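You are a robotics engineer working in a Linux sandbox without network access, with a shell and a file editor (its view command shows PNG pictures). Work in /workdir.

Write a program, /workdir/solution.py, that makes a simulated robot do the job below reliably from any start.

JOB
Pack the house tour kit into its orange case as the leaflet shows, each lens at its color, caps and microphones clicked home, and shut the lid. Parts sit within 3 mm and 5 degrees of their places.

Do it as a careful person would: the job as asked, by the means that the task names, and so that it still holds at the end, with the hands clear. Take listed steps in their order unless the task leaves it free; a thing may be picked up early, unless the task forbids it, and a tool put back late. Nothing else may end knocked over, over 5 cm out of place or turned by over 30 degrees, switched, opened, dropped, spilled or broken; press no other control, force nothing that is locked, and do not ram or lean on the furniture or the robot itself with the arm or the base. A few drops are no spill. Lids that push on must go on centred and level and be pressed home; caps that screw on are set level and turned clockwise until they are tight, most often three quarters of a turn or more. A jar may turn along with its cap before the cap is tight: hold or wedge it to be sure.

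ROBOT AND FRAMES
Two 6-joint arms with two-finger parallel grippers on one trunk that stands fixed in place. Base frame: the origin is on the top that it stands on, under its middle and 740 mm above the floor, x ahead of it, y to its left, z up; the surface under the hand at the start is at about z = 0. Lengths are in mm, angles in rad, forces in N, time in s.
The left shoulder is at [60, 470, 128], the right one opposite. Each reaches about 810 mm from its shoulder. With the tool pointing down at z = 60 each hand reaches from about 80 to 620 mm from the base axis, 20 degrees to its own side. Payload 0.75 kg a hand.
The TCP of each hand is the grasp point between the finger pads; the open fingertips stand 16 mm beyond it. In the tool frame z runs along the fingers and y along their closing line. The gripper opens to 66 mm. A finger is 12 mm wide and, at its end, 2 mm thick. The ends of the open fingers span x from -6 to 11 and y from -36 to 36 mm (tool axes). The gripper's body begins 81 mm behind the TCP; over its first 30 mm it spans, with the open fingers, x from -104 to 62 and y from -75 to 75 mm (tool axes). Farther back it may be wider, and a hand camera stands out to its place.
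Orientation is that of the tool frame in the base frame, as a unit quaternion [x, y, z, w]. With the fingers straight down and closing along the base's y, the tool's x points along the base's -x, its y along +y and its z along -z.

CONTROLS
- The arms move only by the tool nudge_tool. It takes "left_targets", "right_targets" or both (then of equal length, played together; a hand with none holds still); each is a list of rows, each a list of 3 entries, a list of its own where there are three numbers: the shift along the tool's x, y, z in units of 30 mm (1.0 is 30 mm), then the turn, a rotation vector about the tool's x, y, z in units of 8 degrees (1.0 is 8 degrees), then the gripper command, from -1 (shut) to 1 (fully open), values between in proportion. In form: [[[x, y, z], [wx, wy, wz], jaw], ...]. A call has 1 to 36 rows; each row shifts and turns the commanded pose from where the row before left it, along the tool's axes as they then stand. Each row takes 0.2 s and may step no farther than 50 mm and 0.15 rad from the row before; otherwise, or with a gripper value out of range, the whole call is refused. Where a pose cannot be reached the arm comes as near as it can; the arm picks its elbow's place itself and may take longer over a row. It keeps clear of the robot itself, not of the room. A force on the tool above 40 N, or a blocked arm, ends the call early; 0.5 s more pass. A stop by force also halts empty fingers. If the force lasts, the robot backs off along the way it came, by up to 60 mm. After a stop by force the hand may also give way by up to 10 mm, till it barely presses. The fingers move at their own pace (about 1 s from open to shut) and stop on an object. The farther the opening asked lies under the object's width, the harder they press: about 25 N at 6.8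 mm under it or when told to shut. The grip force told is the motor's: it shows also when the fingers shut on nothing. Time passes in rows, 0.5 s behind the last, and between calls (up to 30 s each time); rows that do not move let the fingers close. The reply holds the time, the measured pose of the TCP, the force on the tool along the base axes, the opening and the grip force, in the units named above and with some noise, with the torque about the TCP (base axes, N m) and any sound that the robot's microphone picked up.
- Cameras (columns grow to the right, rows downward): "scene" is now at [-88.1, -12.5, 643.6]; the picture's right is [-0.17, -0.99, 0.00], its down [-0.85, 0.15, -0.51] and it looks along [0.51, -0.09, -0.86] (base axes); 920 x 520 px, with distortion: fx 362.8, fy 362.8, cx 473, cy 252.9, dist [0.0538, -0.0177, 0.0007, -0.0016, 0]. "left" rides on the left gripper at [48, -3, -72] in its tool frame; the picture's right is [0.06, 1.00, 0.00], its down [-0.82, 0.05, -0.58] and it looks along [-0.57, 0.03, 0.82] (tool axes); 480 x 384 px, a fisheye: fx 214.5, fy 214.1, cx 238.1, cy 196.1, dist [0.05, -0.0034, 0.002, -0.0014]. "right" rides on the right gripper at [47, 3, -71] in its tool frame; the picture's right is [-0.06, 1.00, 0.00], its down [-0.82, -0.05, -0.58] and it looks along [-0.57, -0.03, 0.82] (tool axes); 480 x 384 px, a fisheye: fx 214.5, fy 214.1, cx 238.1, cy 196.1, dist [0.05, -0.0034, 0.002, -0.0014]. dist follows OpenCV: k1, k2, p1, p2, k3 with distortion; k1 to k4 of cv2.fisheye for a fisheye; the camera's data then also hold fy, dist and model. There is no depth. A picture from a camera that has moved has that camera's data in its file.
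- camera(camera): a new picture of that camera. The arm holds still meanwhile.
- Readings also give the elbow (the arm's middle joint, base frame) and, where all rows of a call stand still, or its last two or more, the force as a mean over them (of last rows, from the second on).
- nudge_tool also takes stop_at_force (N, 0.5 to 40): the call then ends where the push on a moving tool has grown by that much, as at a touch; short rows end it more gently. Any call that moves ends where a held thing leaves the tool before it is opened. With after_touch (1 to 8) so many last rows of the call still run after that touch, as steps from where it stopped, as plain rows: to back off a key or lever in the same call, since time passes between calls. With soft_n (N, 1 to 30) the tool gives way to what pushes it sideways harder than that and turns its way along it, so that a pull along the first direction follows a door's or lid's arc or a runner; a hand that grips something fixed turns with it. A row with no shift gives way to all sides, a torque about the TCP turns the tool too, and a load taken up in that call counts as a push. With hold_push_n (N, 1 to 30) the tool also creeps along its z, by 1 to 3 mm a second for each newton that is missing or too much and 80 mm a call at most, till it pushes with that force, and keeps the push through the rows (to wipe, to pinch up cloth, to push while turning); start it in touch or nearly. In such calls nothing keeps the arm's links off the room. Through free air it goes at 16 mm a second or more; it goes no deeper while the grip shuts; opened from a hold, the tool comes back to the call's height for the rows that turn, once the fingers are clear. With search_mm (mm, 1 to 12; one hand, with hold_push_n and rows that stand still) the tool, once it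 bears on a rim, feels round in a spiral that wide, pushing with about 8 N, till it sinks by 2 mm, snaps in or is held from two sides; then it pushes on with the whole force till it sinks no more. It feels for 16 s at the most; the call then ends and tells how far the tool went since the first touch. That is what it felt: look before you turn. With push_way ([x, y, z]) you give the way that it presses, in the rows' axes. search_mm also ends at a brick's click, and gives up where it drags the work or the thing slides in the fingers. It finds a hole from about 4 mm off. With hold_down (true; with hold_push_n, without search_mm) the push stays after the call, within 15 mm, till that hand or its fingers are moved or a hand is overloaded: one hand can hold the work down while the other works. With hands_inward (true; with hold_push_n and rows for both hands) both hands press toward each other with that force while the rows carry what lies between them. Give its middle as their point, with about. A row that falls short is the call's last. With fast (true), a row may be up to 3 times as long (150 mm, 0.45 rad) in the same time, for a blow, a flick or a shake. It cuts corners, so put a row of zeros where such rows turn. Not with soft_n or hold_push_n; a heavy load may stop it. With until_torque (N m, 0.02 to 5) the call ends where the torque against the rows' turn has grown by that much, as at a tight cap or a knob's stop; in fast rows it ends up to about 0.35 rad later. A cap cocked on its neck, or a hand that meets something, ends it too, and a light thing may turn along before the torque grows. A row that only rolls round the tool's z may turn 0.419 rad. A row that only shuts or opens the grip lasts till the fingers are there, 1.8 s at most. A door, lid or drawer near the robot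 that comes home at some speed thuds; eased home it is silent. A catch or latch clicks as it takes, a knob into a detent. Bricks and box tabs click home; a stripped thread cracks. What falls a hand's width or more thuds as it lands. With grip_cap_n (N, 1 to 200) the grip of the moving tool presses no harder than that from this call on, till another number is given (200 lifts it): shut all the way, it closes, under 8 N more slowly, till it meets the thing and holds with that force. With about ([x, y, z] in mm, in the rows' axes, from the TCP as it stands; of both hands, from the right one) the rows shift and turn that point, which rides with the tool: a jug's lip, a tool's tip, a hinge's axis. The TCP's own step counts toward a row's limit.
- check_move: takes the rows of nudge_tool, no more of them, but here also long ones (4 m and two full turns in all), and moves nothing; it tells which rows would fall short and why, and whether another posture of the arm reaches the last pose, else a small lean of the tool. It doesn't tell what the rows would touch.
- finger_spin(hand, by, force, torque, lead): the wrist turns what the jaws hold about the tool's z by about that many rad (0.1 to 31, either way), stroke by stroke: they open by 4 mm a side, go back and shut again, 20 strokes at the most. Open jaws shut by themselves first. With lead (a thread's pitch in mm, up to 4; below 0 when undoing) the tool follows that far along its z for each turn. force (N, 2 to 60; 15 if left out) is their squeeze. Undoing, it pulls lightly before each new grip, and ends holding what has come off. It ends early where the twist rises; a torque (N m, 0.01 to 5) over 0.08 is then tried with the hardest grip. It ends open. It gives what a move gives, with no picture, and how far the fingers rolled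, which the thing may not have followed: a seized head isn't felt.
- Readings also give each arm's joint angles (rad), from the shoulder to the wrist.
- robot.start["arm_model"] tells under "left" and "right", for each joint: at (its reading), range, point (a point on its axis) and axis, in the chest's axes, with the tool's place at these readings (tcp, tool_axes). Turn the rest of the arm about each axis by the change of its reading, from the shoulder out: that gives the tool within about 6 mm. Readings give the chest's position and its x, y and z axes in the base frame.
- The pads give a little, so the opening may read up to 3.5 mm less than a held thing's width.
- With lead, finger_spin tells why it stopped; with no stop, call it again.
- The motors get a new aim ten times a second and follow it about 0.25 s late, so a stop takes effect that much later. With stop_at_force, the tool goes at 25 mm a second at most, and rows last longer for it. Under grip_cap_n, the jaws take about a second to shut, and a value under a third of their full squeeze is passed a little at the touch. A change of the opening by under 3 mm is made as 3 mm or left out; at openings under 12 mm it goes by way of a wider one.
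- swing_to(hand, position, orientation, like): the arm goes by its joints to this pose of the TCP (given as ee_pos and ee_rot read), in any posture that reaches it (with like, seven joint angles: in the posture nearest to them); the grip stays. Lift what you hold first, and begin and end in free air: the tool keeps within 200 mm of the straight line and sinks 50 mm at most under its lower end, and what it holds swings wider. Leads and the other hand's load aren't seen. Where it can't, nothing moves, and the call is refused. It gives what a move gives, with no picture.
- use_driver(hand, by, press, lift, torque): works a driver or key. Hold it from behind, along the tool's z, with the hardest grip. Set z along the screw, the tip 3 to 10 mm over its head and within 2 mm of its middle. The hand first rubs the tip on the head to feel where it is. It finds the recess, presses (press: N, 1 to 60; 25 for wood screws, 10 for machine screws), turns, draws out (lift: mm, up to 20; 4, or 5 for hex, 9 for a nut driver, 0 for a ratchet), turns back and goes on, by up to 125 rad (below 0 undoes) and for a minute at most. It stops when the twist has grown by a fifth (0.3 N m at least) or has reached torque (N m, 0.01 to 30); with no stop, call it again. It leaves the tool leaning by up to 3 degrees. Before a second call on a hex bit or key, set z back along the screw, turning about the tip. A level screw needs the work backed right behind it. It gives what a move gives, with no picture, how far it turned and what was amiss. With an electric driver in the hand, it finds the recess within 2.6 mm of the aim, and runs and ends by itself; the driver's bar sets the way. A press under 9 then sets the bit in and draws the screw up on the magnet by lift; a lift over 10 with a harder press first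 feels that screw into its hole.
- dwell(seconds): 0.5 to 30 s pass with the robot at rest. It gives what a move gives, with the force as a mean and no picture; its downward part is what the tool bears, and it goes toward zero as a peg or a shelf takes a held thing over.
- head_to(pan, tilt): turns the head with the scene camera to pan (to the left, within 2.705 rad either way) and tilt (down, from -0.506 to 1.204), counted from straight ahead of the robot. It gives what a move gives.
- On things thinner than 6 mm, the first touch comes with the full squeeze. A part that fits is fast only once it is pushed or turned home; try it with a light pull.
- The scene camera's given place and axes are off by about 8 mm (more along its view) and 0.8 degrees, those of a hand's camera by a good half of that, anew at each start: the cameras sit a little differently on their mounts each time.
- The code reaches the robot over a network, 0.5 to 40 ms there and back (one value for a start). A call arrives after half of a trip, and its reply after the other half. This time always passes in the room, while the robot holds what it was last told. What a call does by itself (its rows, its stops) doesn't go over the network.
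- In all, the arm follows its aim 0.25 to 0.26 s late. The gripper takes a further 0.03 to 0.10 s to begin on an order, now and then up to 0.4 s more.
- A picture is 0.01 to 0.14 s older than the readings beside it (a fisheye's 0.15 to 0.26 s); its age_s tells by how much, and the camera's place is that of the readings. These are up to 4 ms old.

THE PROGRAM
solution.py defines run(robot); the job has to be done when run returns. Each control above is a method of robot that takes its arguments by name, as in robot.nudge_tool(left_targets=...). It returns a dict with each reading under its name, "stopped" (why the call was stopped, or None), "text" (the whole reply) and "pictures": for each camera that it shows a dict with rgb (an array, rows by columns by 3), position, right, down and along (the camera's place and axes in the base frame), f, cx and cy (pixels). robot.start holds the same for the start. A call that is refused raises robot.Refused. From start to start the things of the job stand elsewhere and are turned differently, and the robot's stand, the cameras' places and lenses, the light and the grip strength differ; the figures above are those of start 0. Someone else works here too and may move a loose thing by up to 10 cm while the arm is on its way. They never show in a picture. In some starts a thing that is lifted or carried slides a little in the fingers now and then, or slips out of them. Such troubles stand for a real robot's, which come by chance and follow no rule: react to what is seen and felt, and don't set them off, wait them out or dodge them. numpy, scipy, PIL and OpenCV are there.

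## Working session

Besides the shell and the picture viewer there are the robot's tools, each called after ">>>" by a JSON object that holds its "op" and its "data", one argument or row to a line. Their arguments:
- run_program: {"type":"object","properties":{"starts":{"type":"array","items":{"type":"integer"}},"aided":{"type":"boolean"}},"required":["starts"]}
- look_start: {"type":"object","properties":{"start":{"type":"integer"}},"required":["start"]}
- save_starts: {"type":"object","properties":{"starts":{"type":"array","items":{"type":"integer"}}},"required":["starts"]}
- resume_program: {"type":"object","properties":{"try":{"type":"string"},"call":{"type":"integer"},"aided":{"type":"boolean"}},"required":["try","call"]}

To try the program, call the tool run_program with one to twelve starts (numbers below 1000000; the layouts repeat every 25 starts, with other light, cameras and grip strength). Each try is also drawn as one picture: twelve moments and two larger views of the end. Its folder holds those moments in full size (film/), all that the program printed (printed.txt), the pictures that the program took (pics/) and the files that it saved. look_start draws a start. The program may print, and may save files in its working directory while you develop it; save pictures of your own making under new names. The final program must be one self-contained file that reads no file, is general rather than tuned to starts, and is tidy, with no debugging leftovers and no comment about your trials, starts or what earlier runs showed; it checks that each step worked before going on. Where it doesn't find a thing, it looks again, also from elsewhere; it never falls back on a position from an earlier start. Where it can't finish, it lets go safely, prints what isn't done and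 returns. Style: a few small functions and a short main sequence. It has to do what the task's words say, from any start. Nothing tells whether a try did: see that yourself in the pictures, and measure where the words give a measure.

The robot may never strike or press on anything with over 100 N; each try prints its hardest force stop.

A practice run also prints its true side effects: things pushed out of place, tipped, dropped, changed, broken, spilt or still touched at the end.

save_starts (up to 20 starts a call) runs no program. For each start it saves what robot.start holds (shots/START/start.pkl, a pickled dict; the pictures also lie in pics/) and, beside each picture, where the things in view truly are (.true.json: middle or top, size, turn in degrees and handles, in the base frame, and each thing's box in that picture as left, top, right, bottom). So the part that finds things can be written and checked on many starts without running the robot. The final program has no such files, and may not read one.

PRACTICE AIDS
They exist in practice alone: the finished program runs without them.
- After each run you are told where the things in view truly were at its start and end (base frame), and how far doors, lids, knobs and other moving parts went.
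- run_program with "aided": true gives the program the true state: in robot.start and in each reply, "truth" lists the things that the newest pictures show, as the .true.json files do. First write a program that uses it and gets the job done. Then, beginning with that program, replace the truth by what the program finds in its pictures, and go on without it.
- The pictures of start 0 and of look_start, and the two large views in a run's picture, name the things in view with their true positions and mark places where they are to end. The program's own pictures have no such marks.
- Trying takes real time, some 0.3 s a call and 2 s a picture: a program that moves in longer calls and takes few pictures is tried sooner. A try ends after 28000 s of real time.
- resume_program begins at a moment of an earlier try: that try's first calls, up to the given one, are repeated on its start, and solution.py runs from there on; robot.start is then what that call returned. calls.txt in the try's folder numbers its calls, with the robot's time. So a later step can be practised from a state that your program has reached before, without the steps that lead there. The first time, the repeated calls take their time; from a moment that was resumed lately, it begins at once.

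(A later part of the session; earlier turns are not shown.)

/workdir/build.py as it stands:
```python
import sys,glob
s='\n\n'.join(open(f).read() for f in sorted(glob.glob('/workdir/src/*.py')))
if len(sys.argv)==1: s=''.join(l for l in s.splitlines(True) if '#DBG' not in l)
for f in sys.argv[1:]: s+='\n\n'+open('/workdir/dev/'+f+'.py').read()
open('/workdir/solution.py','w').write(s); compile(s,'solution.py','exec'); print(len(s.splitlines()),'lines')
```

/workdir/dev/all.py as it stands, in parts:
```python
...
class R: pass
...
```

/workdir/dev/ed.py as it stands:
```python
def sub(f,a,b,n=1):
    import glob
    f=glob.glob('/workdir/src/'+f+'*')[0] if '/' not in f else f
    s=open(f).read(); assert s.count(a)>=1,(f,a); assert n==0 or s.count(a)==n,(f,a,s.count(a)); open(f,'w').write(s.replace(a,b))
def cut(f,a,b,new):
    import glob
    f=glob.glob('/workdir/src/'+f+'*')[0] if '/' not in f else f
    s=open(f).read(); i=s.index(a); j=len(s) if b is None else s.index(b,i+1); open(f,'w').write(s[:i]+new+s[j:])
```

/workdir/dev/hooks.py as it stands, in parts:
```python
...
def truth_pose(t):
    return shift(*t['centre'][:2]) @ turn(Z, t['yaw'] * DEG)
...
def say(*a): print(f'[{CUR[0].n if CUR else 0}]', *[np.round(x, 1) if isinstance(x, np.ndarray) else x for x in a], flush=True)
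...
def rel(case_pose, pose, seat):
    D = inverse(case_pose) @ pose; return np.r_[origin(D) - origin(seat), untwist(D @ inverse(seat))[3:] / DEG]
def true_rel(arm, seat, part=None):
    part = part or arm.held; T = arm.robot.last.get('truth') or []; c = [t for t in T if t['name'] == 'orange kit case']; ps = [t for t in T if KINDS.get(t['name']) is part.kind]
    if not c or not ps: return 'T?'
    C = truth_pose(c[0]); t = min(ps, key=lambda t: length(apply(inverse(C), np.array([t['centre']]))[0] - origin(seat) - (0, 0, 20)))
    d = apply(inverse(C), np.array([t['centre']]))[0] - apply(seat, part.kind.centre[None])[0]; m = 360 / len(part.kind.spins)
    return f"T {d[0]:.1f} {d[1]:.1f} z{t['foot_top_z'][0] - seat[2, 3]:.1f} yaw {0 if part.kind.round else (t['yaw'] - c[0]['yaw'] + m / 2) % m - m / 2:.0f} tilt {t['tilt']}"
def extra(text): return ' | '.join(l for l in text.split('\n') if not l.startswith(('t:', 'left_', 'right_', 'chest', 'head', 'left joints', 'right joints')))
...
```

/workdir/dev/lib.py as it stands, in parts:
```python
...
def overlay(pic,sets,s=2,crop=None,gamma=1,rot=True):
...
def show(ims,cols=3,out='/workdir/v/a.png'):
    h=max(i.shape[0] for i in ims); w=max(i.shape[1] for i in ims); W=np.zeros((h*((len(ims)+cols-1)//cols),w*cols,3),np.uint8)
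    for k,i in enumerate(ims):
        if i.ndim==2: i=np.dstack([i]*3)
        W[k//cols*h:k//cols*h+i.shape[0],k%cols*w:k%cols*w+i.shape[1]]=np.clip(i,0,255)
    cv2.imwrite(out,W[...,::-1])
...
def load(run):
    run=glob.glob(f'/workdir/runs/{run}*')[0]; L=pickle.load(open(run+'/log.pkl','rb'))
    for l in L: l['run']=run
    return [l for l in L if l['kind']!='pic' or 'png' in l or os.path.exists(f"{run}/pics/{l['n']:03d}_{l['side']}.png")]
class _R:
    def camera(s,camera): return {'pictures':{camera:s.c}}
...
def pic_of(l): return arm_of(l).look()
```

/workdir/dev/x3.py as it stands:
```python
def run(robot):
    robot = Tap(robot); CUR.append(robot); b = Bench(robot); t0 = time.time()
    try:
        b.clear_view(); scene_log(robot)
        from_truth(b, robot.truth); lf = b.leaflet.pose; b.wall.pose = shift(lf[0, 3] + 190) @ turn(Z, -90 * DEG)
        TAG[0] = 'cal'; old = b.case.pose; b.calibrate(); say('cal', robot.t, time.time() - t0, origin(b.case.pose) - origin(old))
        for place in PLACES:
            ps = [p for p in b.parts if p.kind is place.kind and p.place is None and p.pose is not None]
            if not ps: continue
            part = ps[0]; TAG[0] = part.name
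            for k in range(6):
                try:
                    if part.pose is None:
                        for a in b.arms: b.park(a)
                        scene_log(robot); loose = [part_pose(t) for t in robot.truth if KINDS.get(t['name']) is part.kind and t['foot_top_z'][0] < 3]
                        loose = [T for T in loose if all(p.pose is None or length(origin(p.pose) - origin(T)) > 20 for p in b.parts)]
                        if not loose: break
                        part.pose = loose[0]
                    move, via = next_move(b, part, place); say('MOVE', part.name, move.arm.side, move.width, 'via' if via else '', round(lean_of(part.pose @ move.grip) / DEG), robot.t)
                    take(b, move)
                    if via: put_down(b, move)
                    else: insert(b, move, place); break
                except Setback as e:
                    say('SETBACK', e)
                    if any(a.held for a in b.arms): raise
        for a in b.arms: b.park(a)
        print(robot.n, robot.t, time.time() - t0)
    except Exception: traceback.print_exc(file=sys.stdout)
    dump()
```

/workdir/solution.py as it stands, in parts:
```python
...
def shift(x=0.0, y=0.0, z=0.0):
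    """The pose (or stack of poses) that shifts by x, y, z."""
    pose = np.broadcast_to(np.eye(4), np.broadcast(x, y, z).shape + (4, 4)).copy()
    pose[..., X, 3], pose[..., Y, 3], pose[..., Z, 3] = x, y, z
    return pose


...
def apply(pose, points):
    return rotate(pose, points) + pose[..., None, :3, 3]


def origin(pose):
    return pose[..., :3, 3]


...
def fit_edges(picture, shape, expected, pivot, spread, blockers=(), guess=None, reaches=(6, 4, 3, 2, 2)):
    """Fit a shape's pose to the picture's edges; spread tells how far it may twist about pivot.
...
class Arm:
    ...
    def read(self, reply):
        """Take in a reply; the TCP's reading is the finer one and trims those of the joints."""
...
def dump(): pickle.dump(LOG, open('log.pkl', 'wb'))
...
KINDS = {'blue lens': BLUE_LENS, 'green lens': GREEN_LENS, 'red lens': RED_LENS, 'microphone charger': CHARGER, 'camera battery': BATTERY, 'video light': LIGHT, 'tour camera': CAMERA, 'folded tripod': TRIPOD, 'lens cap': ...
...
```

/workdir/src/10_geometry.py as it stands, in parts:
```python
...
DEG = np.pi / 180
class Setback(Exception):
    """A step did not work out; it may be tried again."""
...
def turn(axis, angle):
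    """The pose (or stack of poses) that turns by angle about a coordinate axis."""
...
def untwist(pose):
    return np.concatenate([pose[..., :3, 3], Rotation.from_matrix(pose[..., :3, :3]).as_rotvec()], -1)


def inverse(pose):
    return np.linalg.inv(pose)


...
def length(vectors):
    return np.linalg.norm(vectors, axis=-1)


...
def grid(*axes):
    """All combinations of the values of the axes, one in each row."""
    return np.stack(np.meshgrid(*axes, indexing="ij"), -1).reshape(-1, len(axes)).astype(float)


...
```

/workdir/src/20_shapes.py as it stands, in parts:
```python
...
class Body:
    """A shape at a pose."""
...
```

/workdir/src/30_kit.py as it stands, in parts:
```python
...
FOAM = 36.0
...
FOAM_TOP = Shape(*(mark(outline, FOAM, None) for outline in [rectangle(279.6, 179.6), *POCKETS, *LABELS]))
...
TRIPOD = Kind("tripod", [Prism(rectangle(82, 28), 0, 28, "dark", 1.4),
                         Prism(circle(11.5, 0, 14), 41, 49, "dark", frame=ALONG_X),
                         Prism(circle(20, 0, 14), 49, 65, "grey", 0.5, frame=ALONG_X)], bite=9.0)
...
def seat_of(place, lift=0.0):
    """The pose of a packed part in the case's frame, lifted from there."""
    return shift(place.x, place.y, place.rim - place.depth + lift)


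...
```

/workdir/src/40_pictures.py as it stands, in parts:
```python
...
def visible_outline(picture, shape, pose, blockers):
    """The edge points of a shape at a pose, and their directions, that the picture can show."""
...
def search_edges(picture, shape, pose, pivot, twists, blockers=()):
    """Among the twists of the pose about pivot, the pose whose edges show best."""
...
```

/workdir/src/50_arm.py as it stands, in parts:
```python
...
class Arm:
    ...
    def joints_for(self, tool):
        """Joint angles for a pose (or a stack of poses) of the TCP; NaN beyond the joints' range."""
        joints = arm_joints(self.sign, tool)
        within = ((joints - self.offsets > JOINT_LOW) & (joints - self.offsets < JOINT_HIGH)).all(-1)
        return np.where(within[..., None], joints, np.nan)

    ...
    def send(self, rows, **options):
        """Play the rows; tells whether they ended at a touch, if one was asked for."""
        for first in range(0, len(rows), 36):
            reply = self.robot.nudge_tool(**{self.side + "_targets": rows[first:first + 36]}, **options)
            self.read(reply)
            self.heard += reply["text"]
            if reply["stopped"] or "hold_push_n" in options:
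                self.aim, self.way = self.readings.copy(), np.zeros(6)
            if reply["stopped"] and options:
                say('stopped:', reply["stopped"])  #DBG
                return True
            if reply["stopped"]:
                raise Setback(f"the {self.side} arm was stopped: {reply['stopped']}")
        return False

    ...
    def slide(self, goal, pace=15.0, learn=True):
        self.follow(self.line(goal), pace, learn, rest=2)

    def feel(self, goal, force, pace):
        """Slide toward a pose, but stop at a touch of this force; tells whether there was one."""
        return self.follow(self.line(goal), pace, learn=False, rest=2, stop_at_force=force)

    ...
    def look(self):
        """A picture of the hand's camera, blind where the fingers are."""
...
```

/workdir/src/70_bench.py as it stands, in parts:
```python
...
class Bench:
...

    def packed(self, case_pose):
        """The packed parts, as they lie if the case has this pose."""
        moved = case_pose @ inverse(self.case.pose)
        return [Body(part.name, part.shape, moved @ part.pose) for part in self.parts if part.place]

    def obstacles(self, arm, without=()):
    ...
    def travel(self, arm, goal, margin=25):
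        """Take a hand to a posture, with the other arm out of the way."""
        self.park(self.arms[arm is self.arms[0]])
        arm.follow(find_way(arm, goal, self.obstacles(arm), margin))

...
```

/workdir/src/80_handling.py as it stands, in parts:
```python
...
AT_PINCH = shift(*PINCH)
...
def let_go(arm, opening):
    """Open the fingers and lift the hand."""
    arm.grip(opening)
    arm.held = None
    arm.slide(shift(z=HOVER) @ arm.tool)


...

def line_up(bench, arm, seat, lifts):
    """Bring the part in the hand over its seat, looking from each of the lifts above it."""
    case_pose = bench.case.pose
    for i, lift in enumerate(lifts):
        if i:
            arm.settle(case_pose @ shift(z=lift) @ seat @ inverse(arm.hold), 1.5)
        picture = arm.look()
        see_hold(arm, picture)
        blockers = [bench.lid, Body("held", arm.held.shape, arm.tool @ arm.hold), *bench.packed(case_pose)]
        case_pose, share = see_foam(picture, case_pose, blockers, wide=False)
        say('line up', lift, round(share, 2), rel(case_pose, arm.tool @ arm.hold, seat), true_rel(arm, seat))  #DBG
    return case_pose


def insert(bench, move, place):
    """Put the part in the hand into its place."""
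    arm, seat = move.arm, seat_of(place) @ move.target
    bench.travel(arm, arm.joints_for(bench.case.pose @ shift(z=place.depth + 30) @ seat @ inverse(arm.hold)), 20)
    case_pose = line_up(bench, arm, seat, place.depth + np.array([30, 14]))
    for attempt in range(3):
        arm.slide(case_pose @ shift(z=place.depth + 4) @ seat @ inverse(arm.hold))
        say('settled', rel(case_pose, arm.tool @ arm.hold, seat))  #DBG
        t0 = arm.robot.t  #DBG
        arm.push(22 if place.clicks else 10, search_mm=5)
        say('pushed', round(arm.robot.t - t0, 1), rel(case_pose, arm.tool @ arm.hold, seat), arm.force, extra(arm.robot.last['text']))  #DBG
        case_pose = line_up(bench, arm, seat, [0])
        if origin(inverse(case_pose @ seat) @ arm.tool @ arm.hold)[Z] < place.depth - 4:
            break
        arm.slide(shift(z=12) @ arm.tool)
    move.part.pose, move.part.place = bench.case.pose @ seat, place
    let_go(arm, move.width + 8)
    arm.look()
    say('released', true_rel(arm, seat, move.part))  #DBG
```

>>> {"op": "run_program", "data": {
  "starts": [32],
  "aided": true
}}

```text
start 32: the program ran to its end; ended at 505 s after 205 calls; force stops 0; side effects: kit wide is still touched; kit battery0 is still touched; picture: runs/015_start32/film.png
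truly, at the start (base frame, mm): orange kit case middle [345.0, 24.0, 18.0], turned -89.0 degrees; blue lens middle [76.0, 257.0, 17.0], turned 142.0 degrees; green lens middle [158.0, 310.0, 15.0], turned -98.0 degrees; red lens middle [115.0, 121.0, 21.0], turned 171.0 degrees; microphone charger middle [338.0, -425.0, 13.0], turned -55.0 degrees; camera battery middle [487.0, -295.0, 20.0], turned -2.0 degrees; camera battery middle [212.0, -108.0, 20.0], turned -155.0 degrees; video light middle [249.0, -210.0, 21.0], turned -178.0 degrees; tour camera middle [325.0, -258.0, 21.0], turned -6.0 degrees; folded tripod middle [399.0, 384.0, 14.0], turned 85.0 degrees; lens cap middle [265.0, 220.0, 6.0], turned 173.0 degrees; lens cap middle [341.0, 288.0, 6.0], turned -72.0 degrees; lens cap middle [255.0, 389.0, 6.0], turned 15.0 degrees; clip microphone middle [132.0, -299.0, 7.0], turned -93.0 degrees; clip microphone middle [219.0, -400.0, 7.0], turned 100.0 degrees; leaflet middle [604.0, 307.0, 133.0], turned -90.0 degrees
truly, at the end (base frame, mm): orange kit case middle [339.0, 23.0, 18.0], turned -88.0 degrees; blue lens middle [300.0, 132.0, 73.0], turned 75.0 degrees; green lens middle [158.0, 310.0, 15.0], turned -98.0 degrees; red lens middle [115.0, 121.0, 21.0], turned 171.0 degrees; microphone charger middle [338.0, -425.0, 13.0], turned -55.0 degrees; camera battery middle [323.0, 130.0, 56.0], turned -91.0 degrees; camera battery middle [361.0, 80.0, 56.0], turned 86.0 degrees; video light middle [349.0, 2.0, 31.0], turned -88.0 degrees; tour camera middle [390.0, -71.0, 31.0], turned -88.0 degrees; folded tripod middle [389.0, 86.0, 34.0], turned -88.0 degrees; lens cap middle [265.0, 220.0, 6.0], turned 173.0 degrees; lens cap middle [341.0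, 288.0, 6.0], turned -72.0 degrees; lens cap middle [255.0, 389.0, 6.0], turned 15.0 degrees; clip microphone middle [132.0, -299.0, 7.0], turned -93.0 degrees; clip microphone middle [219.0, -400.0, 7.0], turned 100.0 degrees; kit case lid middle [478.0, 28.0, 122.0], turned to 105.0 degrees (shut 0.0, open 105.0)
truly, parts that move: kit case lid turns from 0 (shut) to 105 (open) degrees: 105 at the start, 105 to 105 on the way, 105 at the end
0.2 -0.   0.2 -0.1]
[172] hold 0.88 [0.2 0.2 0.4 0.1 0.5 0. ]
[172] line up 55 0.47 [-0.7  0.9 49.5  1.7 -0.8 -1.2] T -0.5 9.9 z51.0 yaw -2 tilt 1
[175] hold 0.9 [-0.1  0.3  0.6  0.1  0.6  0. ]
[175] line up 39 0.45 [-0.4  0.3 39.9  0.3  0.2 -0. ] T 0.5 9.9 z42.0 yaw 0 tilt 1
[176] settled [ 0.2  0.3 30.   0.1 -0.2 -0. ]
[177] pushed 18.2 [-4.1  2.3 22.8  1.5  2.3 -0.2] [ 0.3 -2.2  9.6] the right tool went since the first touch: [0.1, 0.9, -0.5]
[178] hold 0.98 [ 1.2  0.3 -0.2  0.   0.4  0. ]
[178] line up 0 0.44 [-2.6  2.2 23.2  0.9  2.7  0.1] T -1.5 11.0 z25.0 yaw 0 tilt 0
[180] settled [-4.3 -6.4 24.  -0.4 -0.1  0.7]
[181] pushed 17.1 [-12.3  -5.6  22.9   0.5   1.3   1.5] [ 2.8  6.9 12.8] the right tool went since the first touch: [-1.1, 5.8, -0.9]
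[182] hold 0.98 [ 1.   0.3 -0.1  0.  -0.3  0. ]
[182] line up 0 0.48 [-13.1  -5.5  22.6   0.3   1.9   1.1] T -12.8 3.4 z25.0 yaw 1 tilt 0
[184] settled [10.5 10.2 23.7  0.1 -1.1 -1.2]
[185] pushed 17.7 [ 1.6 12.1 22.9  1.6  1.3 -1.7] [-2.3 -7.1  6.6] the right tool went since the first touch: [-0.4, 5.7, -0.5]
[186] hold 0.98 [ 0.9  0.2  0.  -0.1 -0.4  0. ]
[186] line up 0 0.48 [ 1.5 12.5 23.4  1.7  1.5 -1.7] T 1.8 20.9 z25.0 yaw -2 tilt 1
[188] SETBACK the right arm cannot go straight on
[188] MOVE battery left 13.0  0 473.5
[192] examine battery [0.0] 0.0 [ 35.7 -22.7   0. ]
[192] SETBACK the battery is not where it was seen
[194] MOVE blue lens left 34.0  15 488.7
[197] examine blue lens [0.78] 0.72 [-3.4  3.1  0.5]
[201] grip 34.0 32.8 [ 0.3 -0.   0.7 -0.  -0.   0. ] False
[203] hold 0.87 [ 1.2  0.1 -2.1 -0.   0.  -0. ]
[205] hold 0.97 [ 1.7 -0.  -2.5  0.   0.7  0. ]
Traceback (most recent call last):
  File "solution.py", line 1386, in run
    else: insert(b, move, place); break
          ~~~~~~^^^^^^^^^^^^^^^^
  File "solution.py", line 1290, in insert
    case_pose = line_up(bench, arm, seat, place.depth + np.array([30, 14]))
  File "solution.py", line 1280, in line_up
    blockers = [bench.lid, Body("held", arm.held.shape, arm.tool @ arm.hold), *bench.packed(case_pose)]
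                                                                               ~~~~~~~~~~~~^^^^^^^^^^^
  File "solution.py", line 1050, in packed
    return [Body(part.name, part.shape, moved @ part.pose) for part in self.parts if part.place]
                                        ~~~~~~^~~~~~~~~~~
ValueError: matmul: Input operand 1 does not have enough dimensions (has 0, gufunc core with signature (n?,k),(k,m?)->(n?,m?) requires 1)
```

```bash
cd /workdir && grep -v " hold " runs/015_start32/printed.txt | sed -n '13,85p' | cut -c1-200| sed 's/  */ /g'
```

```text
[32] cal 73.9 114.59410905838013 [-3.7 2.3 0. ]
[32] MOVE tripod left 28.0 0 73.9
[36] examine tripod [0.88, 0.8] 0.64 [-2.3 2.9 -1.5]
[40] grip 28.0 27.2 [-1.4 -0. 0.2 0. -0. -0. ] False
[44] line up 44 0.86 [ 0.8 0.8 45. 1. 0.5 -0.2] T 3.7 1.0 z45.0 yaw -1 tilt 1
[46] line up 28 0.88 [-1.5 0.1 28.1 0.1 0.5 0.3] T 0.6 0.1 z28.0 yaw 0 tilt 1
[47] settled [-0. 0.4 18.4 0.2 0.2 0. ]
[48] pushed 18.4 [-2. -3.5 -3.2 0.8 -0.9 0.7] [-1.5 4.6 6.4] the left tool went since the first touch: [-4.6, 3.8, -0.6]
[49] line up 0 0.58 [-4.7 -3.1 -9.9 -2.5 -3.1 1.1] T 2.5 0.1 z-2.0 yaw 0 tilt 1
[52] released T 2.5 0.1 z-2.0 yaw 0 tilt 0
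[52] MOVE camera right 58.0 0 123.5
[56] examine camera [0.89, 0.63] 0.72 [ 0.3 0.3 -0.5]
[60] grip 58.0 57.6 [-0.3 -0. 1.3 -0. -0. 0. ] False
[65] line up 56 0.89 [ 1.7 -1.6 54.3 0.6 -0.3 -0.2] T 2.7 -1.9 z55.0 yaw -1 tilt 0
[68] line up 40 0.89 [ 1.5 0.6 39.1 -0.3 -0.2 0.2] T 2.8 1.1 z40.0 yaw -1 tilt 0
[69] settled [ 0.5 0.3 31.4 -0.2 -0.1 -0.2]
[70] pushed 19.1 [ 2.1 -2.4 -0.7 1.5 0.9 -0.4] [10. 7.7 7.5] the right tool went since the first touch: [-3.2, -3.6, 0.5]
[71] line up 0 0.85 [ 0.2 -0.6 -1.1 1.5 0.7 0. ] T 0.8 -1.2 z0.0 yaw 0 tilt 2
[74] released T 0.8 -0.2 z0.0 yaw 0 tilt 0
[74] MOVE light right 22.0 0 176.7
[77] examine light [0.86, 0.86] 0.74 [ 0.2 0.6 -0.5]
[82] grip 22.0 21.2 [-0.2 0. -0.2 -0. 0. -0. ] False
[86] line up 56 0.77 [-1.5 2.8 41.3 -3.5 1.3 -1.3] T -1.8 2.6 z46.0 yaw -1 tilt 2
[89] line up 40 0.77 [ 0.1 0.8 41.2 -0. 0. 0. ] T 0.1 -1.4 z46.0 yaw 0 tilt 2
[90] settled [ 0.8 -1.4 28.9 -0.1 -0.1 0.2]
[91] pushed 20.1 [-2.2 -0.9 -6.1 2.1 2.2 -0.7] [ 5.2 -2.4 5.8] the right tool went since the first touch: [-0.9, -0.8, -0.6]
[92] line up 0 0.56 [-2.3 -3. -2.7 2.7 1.4 0.3] T -0.9 -0.4 z0.0 yaw 0 tilt 3
[95] released T -0.8 0.6 z0.0 yaw 0 tilt 0
[95] MOVE battery right 13.0 via 0 225.7
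[98] examine battery [0.97] 1.0 [-0. 1.8 -0.1]
[103] grip 13.0 12.0 [ 0.9 -0. 2.3 0. 0. -0. ] False
[110] stopped: stopped in row 20 (right hand): the force on the tool changed by as much as was asked; the commanded pose now lies on the row's line, as far along as the tool got
[110] put down True [-1.2 1.4 -0.2] [ 0.5 -0.1 2.2]
[112] MOVE battery left 13.0 via 30 256.9
[116] examine battery [0.97] 1.0 [-6.9 2.7 -0. ]
[121] grip 13.0 12.0 [ 1.9 -0. -4.3 0. 0. 0. ] False
[128] stopped: stopped in row 27 (left hand): the force on the tool changed by as much as was asked; the commanded pose now lies on the row's line, as far along as the tool got
[128] put down True [-0.4 1.5 -2.9] [-1.7 1.7 -0.7]
[130] MOVE battery left 13.0 0 299.6
[133] examine battery [0.88] 1.0 [-1. 2.3 -0.2]
[138] grip 13.0 12.0 [ 0.7 -0. 0.9 -0. 0. -0. ] False
[142] line up 55 0.56 [ 2.8 -5.2 48.6 0.1 -0.1 -1. ] T 2.1 1.8 z53.0 yaw -1 tilt 1
[145] line up 39 0.57 [-3.7 5.3 41.3 -0.9 0.4 0.2] T -3.8 8.9 z42.0 yaw 1 tilt 1
[146] settled [-0. 0.1 30.7 -0.2 -0. -0. ]
[147] pushed 18.1 [ 2.5 -7.2 21.4 2.2 -1.9 0.9] [ 8.5 -4.2 9. ] the left tool went since the first touch: [-9.6, 2.4, -2.6]
[148] line up 0 0.53 [ 3.2 -7.8 21.9 3.1 -2.3 0.5] T 3.0 -3.2 z21.0 yaw 0 tilt 10
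[150] settled [ 4.6 -8. 26.6 -0.6 -0.2 -0.7]
[151] pushed 17.5 [ 6. -8.8 20.6 0.2 -1.1 -0.9] [-1.1 4.2 9.9] the left tool went since the first touch: [-1.9, 2.4, -1.4]
[152] line up 0 0.58 [ 7.7 -8. 21.4 1. -1.2 -0.9] T 7.1 -0.6 z21.0 yaw -2 tilt 10
[154] settled [ 4.2 -6.4 23.8 -1.1 0.1 -0.9]
[155] pushed 17.4 [ 2.2 -9.9 19.6 0.8 0. 1.2] [8.2 0.6 4.4] the left tool went since the first touch: [-4.5, 0.5, -1.4]
[156] line up 0 0.59 [ 1.6 -9.4 19.8 0.9 0.6 1.1] T 3.1 -0.4 z19.0 yaw 0 tilt 13
[159] released T -2.7 -21.3 z25.0 yaw -1 tilt 0
[159] MOVE battery right 13.0 15 382.9
[163] examine battery [0.95] 1.0 [-2. 0.3 -0.2]
[168] grip 13.0 12.0 [-1.3 -0. 0.5 0. -0. -0. ] False
[172] line up 55 0.47 [-0.7 0.9 49.5 1.7 -0.8 -1.2] T -0.5 9.9 z51.0 yaw -2 tilt 1
[175] line up 39 0.45 [-0.4 0.3 39.9 0.3 0.2 -0. ] T 0.5 9.9 z42.0 yaw 0 tilt 1
[176] settled [ 0.2 0.3 30. 0.1 -0.2 -0. ]
[177] pushed 18.2 [-4.1 2.3 22.8 1.5 2.3 -0.2] [ 0.3 -2.2 9.6] the right tool went since the first touch: [0.1, 0.9, -0.5]
[178] line up 0 0.44 [-2.6 2.2 23.2 0.9 2.7 0.1] T -1.5 11.0 z25.0 yaw 0 tilt 0
[180] settled [-4.3 -6.4 24. -0.4 -0.1 0.7]
[181] pushed 17.1 [-12.3 -5.6 22.9 0.5 1.3 1.5] [ 2.8 6.9 12.8] the right tool went since the first touch: [-1.1, 5.8, -0.9]
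[182] line up 0 0.48 [-13.1 -5.5 22.6 0.3 1.9 1.1] T -12.8 3.4 z25.0 yaw 1 tilt 0
[184] settled [10.5 10.2 23.7 0.1 -1.1 -1.2]
[185] pushed 17.7 [ 1.6 12.1 22.9 1.6 1.3 -1.7] [-2.3 -7.1 6.6] the right tool went since the first touch: [-0.4, 5.7, -0.5]
[186] line up 0 0.48 [ 1.5 12.5 23.4 1.7 1.5 -1.7] T 1.8 20.9 z25.0 yaw -2 tilt 1
[188] SETBACK the right arm cannot go straight on
[188] MOVE battery left 13.0 0 473.5
[192] examine battery [0.0] 0.0 [ 35.7 -22.7 0. ]
[192] SETBACK the battery is not where it was seen
[194] MOVE blue lens left 34.0 15 488.7
[197] examine blue lens [0.78] 0.72 [-3.4 3.1 0.5]
```

```bash
cd /workdir && cat > dev/holdset.py <<'E'
# collect (picture, kind, grasp-derived hold, true hold) from logged runs by replay
import pickle,sys,glob,io,contextlib,os
OUT=[]; EX=[]
for r in sys.argv[1:]:
    run_dir=glob.glob(f'/workdir/runs/{r}*')[0]; n=int(run_dir.split('start')[-1])
    L=pickle.load(open(run_dir+'/log.pkl','rb')); os.chdir('/tmp')
    src=open(run_dir+'/solution.py').read(); G={}; exec(src,G); import cv2,numpy as np
    calls=[l for l in L if l['kind']=='call']; pics={l['n']:l for l in L if l['kind']=='pic'}; scenes=[l for l in L if l['kind']=='scene']
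    class Fake:
        Refused=type('R',(Exception,),{}); i=0
        start=pickle.load(open(f'/workdir/shots/{n}/start.pkl','rb'))
        def __getattr__(s,name):
            def f(**k):
                c=calls[s.i]; s.i+=1; assert c['name']==name,(s.i,name,c['name']); r=dict(c['reply'])
                if name=='camera':
                    p=pics.get(c['n']) or scenes.pop(0); r['pictures']={k['camera']:dict(p['shot'],rgb=cv2.imdecode(p['png'],1))}
                return r
            return f
    sh=G['see_hold']; cur=[None,None,0]; tk=G['take']; ex=G['examine']
    def take(b,m): cur[:]=[None,b,cur[2]+1]; tk(b,m)
    def see_hold(arm,p):
        if cur[0] is None: cur[0]=arm.hold
        OUT.append(dict(run=r,id=cur[2],l=pics[p.n],name=arm.held.name,grasp=cur[0],case=cur[1].case.pose,packed=[(q.name,q.pose) for q in cur[1].parts if q.place and q.pose is not None])); return sh(arm,p)
    def examine(b,arm,part):
        ex(b,arm,part); EX.append(dict(run=r,l=pics[arm.robot.n],name=part.name,pose=part.pose))
    G.update(see_hold=see_hold,take=take,examine=examine)
    with contextlib.redirect_stdout(io.StringIO()) as f: G['run'](Fake())
pickle.dump((OUT,EX),open('/workdir/dev/holdset.pkl','wb')); print(len(OUT),len(EX))
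E
python3 dev/holdset.py 014 015 && cat > /tmp/t.py <<'E'
exec(open('/workdir/dev/all.py').read())
H,EX=pickle.load(open('/workdir/dev/holdset.pkl','rb')); K={k.name:k for k in KINDS.values()}
def lin(p,g):
    p.smooth=cv2.GaussianBlur((255*(p.rgb/255)**g).astype(np.float32),(0,0),0.7); p.smooth*=100/np.median(p.smooth); return p
for e in EX:
    k=K[e['name']]; o=''
    for g in (1,1.6,2.2):
        p=lin(pic_of(e['l']),g); T=e['pose'].copy(); T[2,3]-=apply(T,k.shape.corners)[:,2].min()
        F,s=fit_edges(p,k.shape,T,shift(*origin(T)),(5,5,8,.002,.002,0 if k.round else .05),guess=e['pose'],reaches=(3,2,2)); o+=f'  {F[2,3]-T[2,3]:5.1f} ({s:.2f})'
    print(e['run'],e['l']['side'][0],f"{e['name']:11s}",o,origin(T)[:2].round())
E
python3 /tmp/t.py
```

```text
116 24Traceback (most recent call last):
  File "/tmp/t.py", line 8, in <module>
    p=lin(pic_of(e['l']),g); T=e['pose'].copy(); T[2,3]-=apply(T,k.shape.corners)[:,2].min()
          ~~~~~~^^^^^^^^
  File "<string>", line 30, in pic_of
  File "<string>", line 20, in look
AttributeError: '_R' object has no attribute 'last'
```

```bash
cd /workdir && echo "Arm.look=_look; Arm.send=_send" >> dev/all.py && python3 /tmp/t.py
```

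```text
014 l tripod         -4.1 (0.86)   -4.0 (0.88)   -3.8 (0.85) [395. 373.]
014 r camera         -0.6 (0.76)   -0.6 (0.76)   -0.9 (0.70) [ 325. -254.]
014 r light          -0.3 (0.85)   -0.2 (0.85)   -0.0 (0.82) [ 247. -210.]
014 r battery        -2.3 (0.95)   -7.3 (0.92)  -10.7 (0.95) [ 487. -293.]
014 l battery        -0.2 (1.00)   -0.8 (1.00)   -1.4 (1.00) [ 226. -191.]
014 r battery        -1.6 (0.78)   -2.0 (0.78)   -2.3 (0.75) [ 209. -109.]
014 l blue lens       2.4 (0.88)    2.4 (0.90)    2.7 (0.84) [ 72. 259.]
014 l red lens        1.3 (0.87)    1.4 (0.88)    1.7 (0.79) [110. 123.]
014 l cap            -1.7 (0.83)   -1.9 (0.79)   -2.0 (0.77) [261. 222.]
014 l cap            -3.8 (0.90)   -3.7 (0.90)   -3.6 (0.88) [338. 291.]
014 l cap            -2.7 (0.94)   -2.6 (0.92)   -2.5 (0.92) [252. 393.]
014 r charger         0.7 (0.89)    0.4 (0.92)    0.2 (0.90) [ 339. -425.]
014 r microphone     -3.1 (0.93)   -2.9 (0.93)   -2.5 (0.89) [ 146. -302.]
014 r microphone     -1.6 (0.84)   -1.3 (0.84)   -0.9 (0.83) [ 367. -296.]
014 r microphone     -4.5 (0.90)   -4.1 (0.90)   -3.7 (0.92) [ 352. -299.]
014 r microphone     -5.4 (0.79)   -5.3 (0.79)   -5.6 (0.77) [ 206. -405.]
015 l tripod         -3.6 (0.73)   -3.6 (0.72)   -3.8 (0.71) [395. 372.]
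015 r camera         -0.8 (0.73)   -0.8 (0.72)   -0.9 (0.74) [ 326. -253.]
015 r light          -1.6 (0.78)   -1.7 (0.80)   -1.8 (0.86) [ 249. -209.]
015 r battery        -0.4 (1.00)   -1.3 (1.00)   -2.1 (0.97) [ 487. -293.]
015 l battery        -0.2 (1.00)   -1.3 (1.00)   -2.2 (1.00) [ 223. -197.]
015 l battery        -1.2 (1.00)   -1.7 (1.00)   -2.1 (1.00) [389. 382.]
015 r battery        -0.5 (1.00)   -1.0 (1.00)   -1.5 (0.98) [ 210. -108.]
015 l blue lens       2.6 (0.81)    2.5 (0.78)    2.6 (0.78) [ 73. 260.]
```

```bash
cd /workdir && cat > /tmp/t.py <<'E'
exec(open('/workdir/dev/all.py').read())
H,EX=pickle.load(open('/workdir/dev/holdset.pkl','rb')); K={k.name:k for k in KINDS.values()}; ims=[]
for i in (0,6,9,12,14,15):
    e=EX[i]; k=K[e['name']]; p=pic_of(e['l']); T=e['pose'].copy(); T[2,3]-=apply(T,k.shape.corners)[:,2].min()
    F,s=fit_edges(p,k.shape,T,shift(*origin(T)),(5,5,.01,.002,.002,0 if k.round else .05),guess=e['pose'],reaches=(4,3,2))
    r=100 if i==0 else 50
    ims.append(overlay(p,[visible_outline(p,k.shape,F,())[0]],s=200//r,crop=(apply(F,k.centre[None])[0],r),gamma=.5))
show(ims,3)
E
python3 /tmp/t.py
```

```text
(no output)
```

View /workdir/v/a.png

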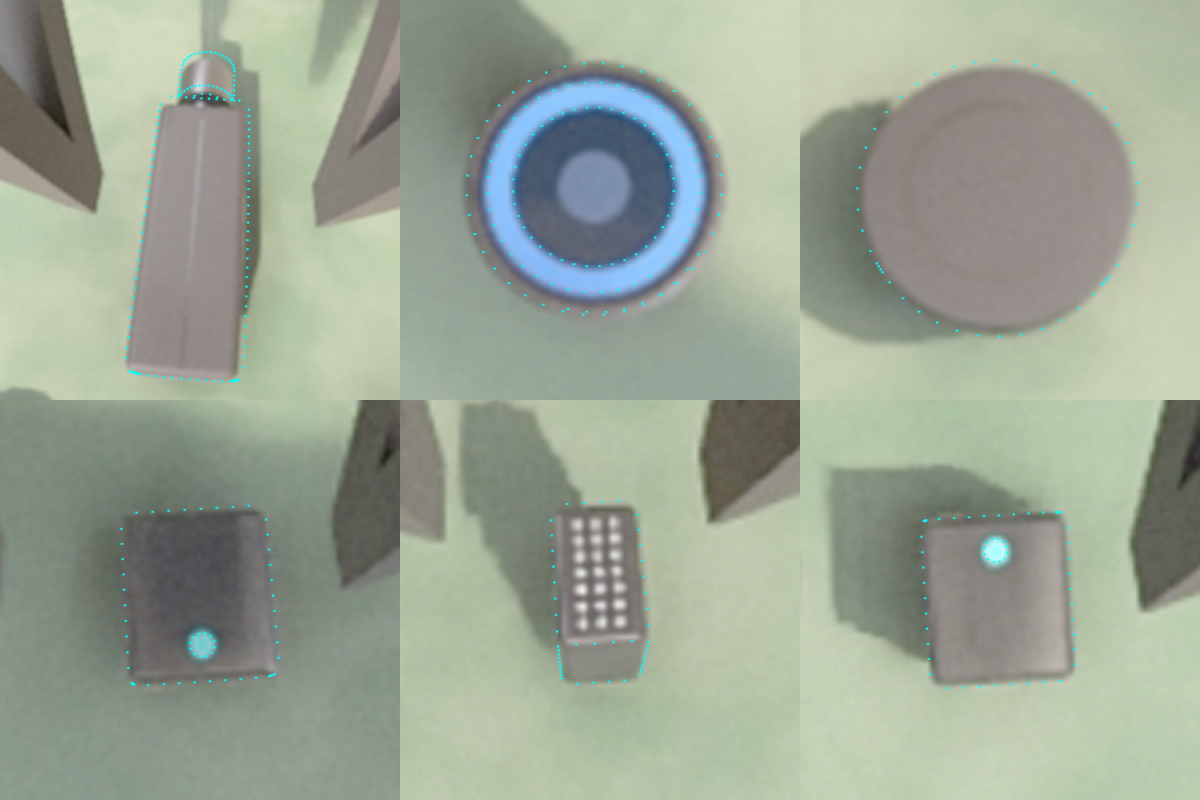

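```bash
cd /workdir && cat > dev/holderr.py <<'E'
exec(open('/workdir/dev/all.py').read())
H,EX=pickle.load(open('/workdir/dev/holdset.pkl','rb')); K={k.name:k for k in KINDS.values()}; R={}
for h in H:
    l=h['l']; k=K[h['name']]; T=l['truth'] or []; c=[t for t in T if t['name']=='orange kit case']; ps=[t for t in T if KINDS.get(t['name']) is k]
    G=l['tool']@h['grasp']; loc=origin(inverse(h['case'])@G)
    if not c or not ps or abs(loc[0])>140 or abs(loc[1])>90 or loc[2]<40: continue
    p=pic_of(l); bl=[Body('',k.shape,G)]+[Body('',K[n].shape,P) for n,P in h['packed']]
    C0=truth_pose(c[0]); C,s=fit_edges(p,FOAM_TOP,h['case'],h['case']@shift(z=FOAM),(10,10,5,.01,.01,.05),bl,reaches=(6,4,3,2,2))
    if s<.8: continue
    cen=k.centre+((2.5,0,0) if k is TRIPOD else 0); mid=lambda T:apply(T,cen[None])[0]
    t=min(ps,key=lambda t:length(np.array(t['centre'])-mid(G))); true=apply(C@inverse(C0),np.array([t['centre']]))[0]
    F,s2=fit_edges(p,k.shape,G,l['tool']@AT_PINCH,(3,.3,3,.003,.004,.003),reaches=(4,3,2,2)); Rt=l['tool'][:3,:3]
    F2,s3=fit_edges(p,k.shape,G,l['tool']@AT_PINCH,(3,.3,3,.003,.1,.003),reaches=(4,3,2,2))
    R.setdefault((h['run'],h['id'],k.name,l['side'][0]),[]).append(np.r_[(mid(G)-true)@Rt,(mid(F)-true)@Rt,s2,untwist(inverse(l['tool'])@F2@inverse(G)@l['tool'])[4]/DEG,t['tilt']])
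for k,v in R.items(): v=np.array(v); m=v.mean(0); print(*k,len(v),'grasp',m[:3].round(1),'fit',m[3:6].round(1),'sd',v[:,3:6].std(0).round(1),f'share {m[6]:.2f} pitch {m[7]:.1f}+-{v[:,7].std():.1f}')
E
python3 dev/holderr.py
```

```text
014 1 tripod l 2 grasp [-0.1 -0.7  1.5] fit [ 0.5 -0.8  1.1] sd [0.1 0.1 0.4] share 0.82 pitch -0.8+-0.0
014 2 camera r 3 grasp [-0.4  0.1  1.6] fit [-0.2  0.1  1.9] sd [0.6 0.2 0.2] share 0.78 pitch 0.2+-0.0
014 3 light r 3 grasp [-0.9  0.2  1.5] fit [-1.   0.3  0.9] sd [0.2 0.2 0.3] share 0.80 pitch 1.4+-0.5
014 7 battery r 2 grasp [-0.4  0.4  1.1] fit [-0.6  0.4  0.6] sd [0.2 0.  0.1] share 0.90 pitch 1.9+-0.1
014 8 blue lens l 2 grasp [-0.6 -0.7  0.1] fit [-0.1 -0.7  0.3] sd [0.  0.1 0.3] share 0.92 pitch 3.3+-0.6
014 10 red lens l 2 grasp [-1.4 -0.5  1.8] fit [-0.7 -0.4  0.5] sd [0.  0.1 0.1] share 0.91 pitch 3.4+-0.2
014 11 cap l 5 grasp [-0.2 -0.7  1.7] fit [ 0.2 -0.7  0.8] sd [0.8 0.3 0.3] share 0.70 pitch -2.1+-1.2
014 12 cap l 5 grasp [ 1.  -0.7  2.7] fit [ 0.4 -0.8  0.9] sd [0.3 0.2 0.3] share 0.78 pitch -2.2+-0.3
014 13 cap l 5 grasp [-0.6 -0.4  2.7] fit [-0.3 -0.4  1.3] sd [0.4 0.4 0.1] share 0.79 pitch -1.9+-0.2
014 14 charger r 1 grasp [0.7 0.4 0.6] fit [0.8 0.5 0.5] sd [0. 0. 0.] share 0.93 pitch -0.5+-0.0
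014 17 microphone r 7 grasp [-1.8 -0.1  4. ] fit [-0.9 -0.   2.1] sd [0.9 0.5 1.2] share 0.79 pitch 3.4+-0.4
015 1 tripod l 2 grasp [ 0.9 -0.2 -1.4] fit [-0.1 -0.3  0.9] sd [0.3 0.3 0.3] share 0.76 pitch 0.5+-0.8
015 2 camera r 2 grasp [-0.7 -1.   1.6] fit [-0.2 -1.2  1.3] sd [0.2 0.1 0.4] share 0.67 pitch 1.4+-0.1
015 3 light r 1 grasp [-1.1 -1.1  2.3] fit [-1.  -1.2  1.6] sd [0. 0. 0.] share 0.83 pitch 1.4+-0.0
```

```bash
cd /workdir && python3 - <<'E'
exec(open('dev/ed.py').read())
sub('70_','''    def packed(self, case_pose):
        """The packed parts, as they lie if the case has this pose."""
        moved = case_pose @ inverse(self.case.pose)
        return [Body(part.name, part.shape, moved @ part.pose) for part in self.parts if part.place]
''','''    def move_case(self, pose):
        """Take note that the case, with what is packed in it, has this pose."""
        for part in self.parts:
            if part.place:
                part.pose = pose @ inverse(self.case.pose) @ part.pose
        self.case.pose = pose
''')
cut('80_','def line_up','def insert','''def see_case(bench, arm, picture):
    """Correct the case's pose by a picture of a hand's camera."""
    blockers = [bench.lid, *(part for part in bench.parts if part.place)]
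    if arm.held:
        blockers.append(Body("held", arm.held.shape, arm.tool @ arm.hold))
    known = bench.case.pose
    level = shift(*origin(known)[:2]) @ turn(Z, np.arctan2(known[Y, X], known[X, X]))
    pivot = shift(*origin(arm.tool)[:2], FOAM)
    for reach in (0, 12, 36):
        steps = np.linspace(-reach, reach, 2 * reach // 3 + 1)
        twists = grid(steps, steps, [0], [0], [0], np.linspace(-reach, reach, reach // 6 * 2 + 1) * DEG / 3)
        guess = search_edges(picture, FOAM_TOP, known, pivot, twists, blockers)
        pose, share = fit_edges(picture, FOAM_TOP, level, pivot, (30, 30, 3, 0.005, 0.005, 0.2), blockers, guess)
        say('case', reach, round(share, 2), origin(pose) - origin(known)) if reach or share < .8 else 0  #DBG
        if share > 0.72:
            return bench.move_case(pose)
    raise Setback("the case is not where it was seen")


def line_up(bench, arm, seat, lifts):
    """Bring the part in the hand over its seat, looking from each of the lifts above it."""
    for i, lift in enumerate(lifts):
        if i:
            arm.slide(bench.case.pose @ shift(z=lift) @ seat @ inverse(arm.hold))
        picture = arm.look()
        see_hold(arm, picture)
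        see_case(bench, arm, picture)
        say('line up', lift, rel(bench.case.pose, arm.tool @ arm.hold, seat), true_rel(arm, seat))  #DBG


''')
cut('80_','def insert',None,'''def insert(bench, move, place):
    """Put the part in the hand into its place."""
    arm, seat = move.arm, seat_of(place) @ move.target
    bench.travel(arm, arm.joints_for(bench.case.pose @ shift(z=place.depth + 30) @ seat @ inverse(arm.hold)), 20)
    line_up(bench, arm, seat, place.depth + np.array([30, 14]))
    above = lambda lift, x=0, y=0: bench.case.pose @ shift(x, y, lift) @ seat @ inverse(arm.hold)
    now = lambda: rel(bench.case.pose, arm.tool @ arm.hold, seat) - (0, 0, place.depth, 0, 0, 0)
    for x, y in TRIALS.pop(place.kind.name, []) + [(0, 0)] * 4:
        arm.slide(above(place.depth + 3, x, y))
        before = now()
        touched = arm.feel(above(place.depth - 9 if x or y else -6, x, y), 5, 2)
        after = now()
        arm.heard = ""
        if not (x or y) and place.clicks:
            for force in (12, 20, 30):
                arm.feel(shift(z=-16) @ arm.tool, force, 1.5)
                say('PRESS', force, now(), arm.force, extra(arm.heard)[-250:])
                if 'click' in arm.heard:
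                    break
        arm.look()
        say('TRIAL', (x, y), before[:3], before[5].round(1), touched, after[:3], true_rel(arm, seat))
        if not (x or y) and now()[Z] < -4:
            break
        arm.slide(shift(z=22) @ arm.tool)
        line_up(bench, arm, seat, place.depth + np.array([22, 14]))
    move.part.pose, move.part.place = bench.case.pose @ seat, place
    let_go(arm, move.width + 8)
    arm.look()
    say('released', true_rel(arm, seat, move.part))  #DBG
''')
sub('50_',"                say('stopped:', reply[\"stopped\"])  #DBG\n","")
sub('/workdir/dev/x3.py','def run(robot):','''T1 = [(0, 1.5), (0, -1.5), (0, 2.5), (0, -2.5), (1.5, 0), (-1.5, 0), (2.5, 0), (-2.5, 0)]
TRIALS = {k: list(T1) for k in ('light', 'battery', 'green lens', 'cap', 'charger', 'microphone')}
def run(robot):''')
sub('/workdir/dev/x3.py',"""                        if not loose: break
""","""                        if not loose: break
                        part.place = None
""")
E
python3 build.py hooks x3
```

```text
1423 lines
```

>>> {"op": "run_program", "data": {
  "starts": [57],
  "aided": true
}}

```text
start 57: the program ran to its end; ended at 919 s after 688 calls; force stops 0; side effects: kit charger is still touched; picture: runs/016_start57/film.png
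truly, at the start (base frame, mm): orange kit case middle [345.0, 24.0, 18.0], turned -89.0 degrees; blue lens middle [76.0, 257.0, 17.0], turned 142.0 degrees; green lens middle [158.0, 310.0, 15.0], turned -98.0 degrees; red lens middle [115.0, 121.0, 21.0], turned 171.0 degrees; microphone charger middle [338.0, -425.0, 13.0], turned -55.0 degrees; camera battery middle [212.0, -108.0, 20.0], turned -155.0 degrees; video light middle [249.0, -210.0, 21.0], turned -178.0 degrees; tour camera middle [325.0, -258.0, 21.0], turned -6.0 degrees; folded tripod middle [399.0, 384.0, 14.0], turned 85.0 degrees; lens cap middle [265.0, 220.0, 6.0], turned 173.0 degrees; lens cap middle [341.0, 288.0, 6.0], turned -72.0 degrees; lens cap middle [255.0, 389.0, 6.0], turned 15.0 degrees; clip microphone middle [132.0, -299.0, 7.0], turned -93.0 degrees; clip microphone middle [219.0, -400.0, 7.0], turned 100.0 degrees; kit case lid middle [484.0, 26.0, 122.0], turned to 105.0 degrees (shut 0.0, open 105.0); leaflet middle [604.0, 307.0, 133.0], turned -90.0 degrees
truly, at the end (base frame, mm): orange kit case middle [345.0, 24.0, 18.0], turned -89.0 degrees; blue lens middle [297.0, 128.0, 35.0], turned 78.0 degrees; red lens middle [299.0, 26.0, 50.0], turned 24.0 degrees; microphone charger middle [298.0, -62.0, 58.0], turned 90.0 degrees; camera battery middle [348.0, 129.0, 31.0], turned -89.0 degrees; camera battery middle [349.0, 80.0, 31.0], turned 90.0 degrees; video light middle [352.0, -1.0, 47.0], turned -101.0 degrees; tour camera middle [394.0, -70.0, 31.0], turned -89.0 degrees; folded tripod middle [397.0, 85.0, 34.0], turned -89.0 degrees; lens cap middle [297.0, 128.0, 50.0], turned -178.0 degrees; lens cap middle [297.0, 73.0, 50.0], turned -90.0 degrees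; lens cap middle [327.0, 20.0, 56.0], turned -99.0 degrees; clip microphone middle [132.0, -299.0, 7.0], turned -93.0 degrees; clip microphone middle [219.0, -400.0, 7.0], turned 100.0 degrees; kit case lid middle [484.0, 26.0, 122.0], turned to 105.0 degrees (shut 0.0, open 105.0); leaflet middle [604.0, 307.0, 133.0], turned -90.0 degrees
truly, parts that move: kit case lid turns from 0 (shut) to 105 (open) degrees: 105 at the start, 105 to 105 on the way, 105 at the end
 T 0.2 -0.5 z8.0 yaw 0 tilt 0
[660] hold 0.91 [ 0.2  0.1  3.1  0.  -0.1  0. ]
[660] case 0 0.76 [-0.1  0.   0.2]
[660] line up 38 [-0.7 -3.1 35.2  0.2  0.1 -0.3] T -0.9 -3.5 z35.0 yaw -1 tilt 0
[662] hold 0.89 [ 0.2  0.1  3.1  0.  -0.1  0. ]
[662] case 0 0.78 [ 0.3 -0.3 -0.2]
[662] line up 30 [-1.3 -1.  31.7  0.1 -0.2 -0.3] T -1.9 -1.5 z31.0 yaw -1 tilt 0
[665] TRIAL (0, 2.5) [-0.7  3.9  4.4] -0.0 True [-0.7  4.4  0.4] T -0.7 4.5 z16.0 yaw 0 tilt 0
[667] hold 0.91 [ 0.3  0.2  3.1  0.  -0.1  0. ]
[667] case 0 0.78 [0.1 0.1 0.2]
[667] line up 38 [-1.4  5.3 38.4  0.1 -0.1  0. ] T -1.7 5.5 z38.0 yaw 0 tilt 0
[669] hold 0.9 [ 0.3  0.1  3.1  0.  -0.1  0. ]
[669] case 0 0.75 [-0.4  0.1 -0.3]
[669] line up 30 [-0.5  1.5 32.   0.   0.5  0.1] T -0.8 1.5 z32.0 yaw 0 tilt 0
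[672] TRIAL (0, -2.5) [ 3.4 -0.5  0.2] 0.1 False [-1.7 -0.6 -6.5] T -0.8 -0.5 z4.0 yaw 0 tilt 9
[674] hold 0.4 [ 0.9 -0.   1.3  0.   0.2 -0.1]
[674] case 0 0.78 [-0.2 -0.1 -0.1]
[674] line up 38 [-4.   0.2 34.2  0.3  0.1 -0.1] T -3.8 -0.4 z27.0 yaw -1 tilt 9
[676] hold 0.45 [ 1.  -0.1  1.2 -0.   0.2 -0. ]
[676] case 0 0.77 [ 0.3 -0.1  0.1]
[676] line up 30 [-0.1  2.7 34.2  0.2  0.5  0.5] T 1.2 2.5 z27.0 yaw 0 tilt 9
[679] TRIAL (1.5, 0) [ 1.7 -0.4 -2. ] -0.1 False [ 1.4 -0.7 -5. ] T 2.2 -0.5 z3.0 yaw 0 tilt 11
[681] hold 0.37 [ 0.9 -0.1  0.6 -0.   0.1 -0. ]
[681] case 0 0.76 [-0.1  0.1  0.3]
[681] line up 38 [ 2.1 -0.9 34.8 -0.1 -0.1 -0. ] T 3.1 -1.5 z26.0 yaw 0 tilt 11
[683] hold 0.39 [ 0.8 -0.1  0.3 -0.  -0.1 -0. ]
[683] case 0 0.75 [ 0.2 -0.4 -0.6]
[683] line up 30 [ 0.5 -0.8 29.7 -0.3 -0.1  0.2] T 2.2 -0.5 z20.0 yaw 0 tilt 12
[686] TRIAL (-1.5, 0) [-1.  -0.2  3.1] -0.2 True [-2.   0.2 -6.2] T -0.8 0.5 z0.0 yaw -1 tilt 13
[688] hold 0.39 [ 0.7  0.  -0.2 -0.  -0.   0. ]
[688] case 0 0.71 [-0.1  0.4  0.3]
[688] case 12 0.71 [-0.1  0.4  0.3]
[688] case 36 0.71 [-0.1  0.4  0.3]
[688] SETBACK the case is not where it was seen
Traceback (most recent call last):
  File "solution.py", line 1416, in run
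    else: insert(b, move, place); break
          ~~~~~~^^^^^^^^^^^^^^^^
  File "solution.py", line 1327, in insert
    line_up(bench, arm, seat, place.depth + np.array([22, 14]))
    ~~~~~~~^^^^^^^^^^^^^^^^^^^^^^^^^^^^^^^^^^^^^^^^^^^^^^^^^^^^
  File "solution.py", line 1299, in line_up
    see_case(bench, arm, picture)
    ~~~~~~~~^^^^^^^^^^^^^^^^^^^^^
  File "solution.py", line 1289, in see_case
    raise Setback("the case is not where it was seen")
<run_path>.Setback: the case is not where it was seen
```

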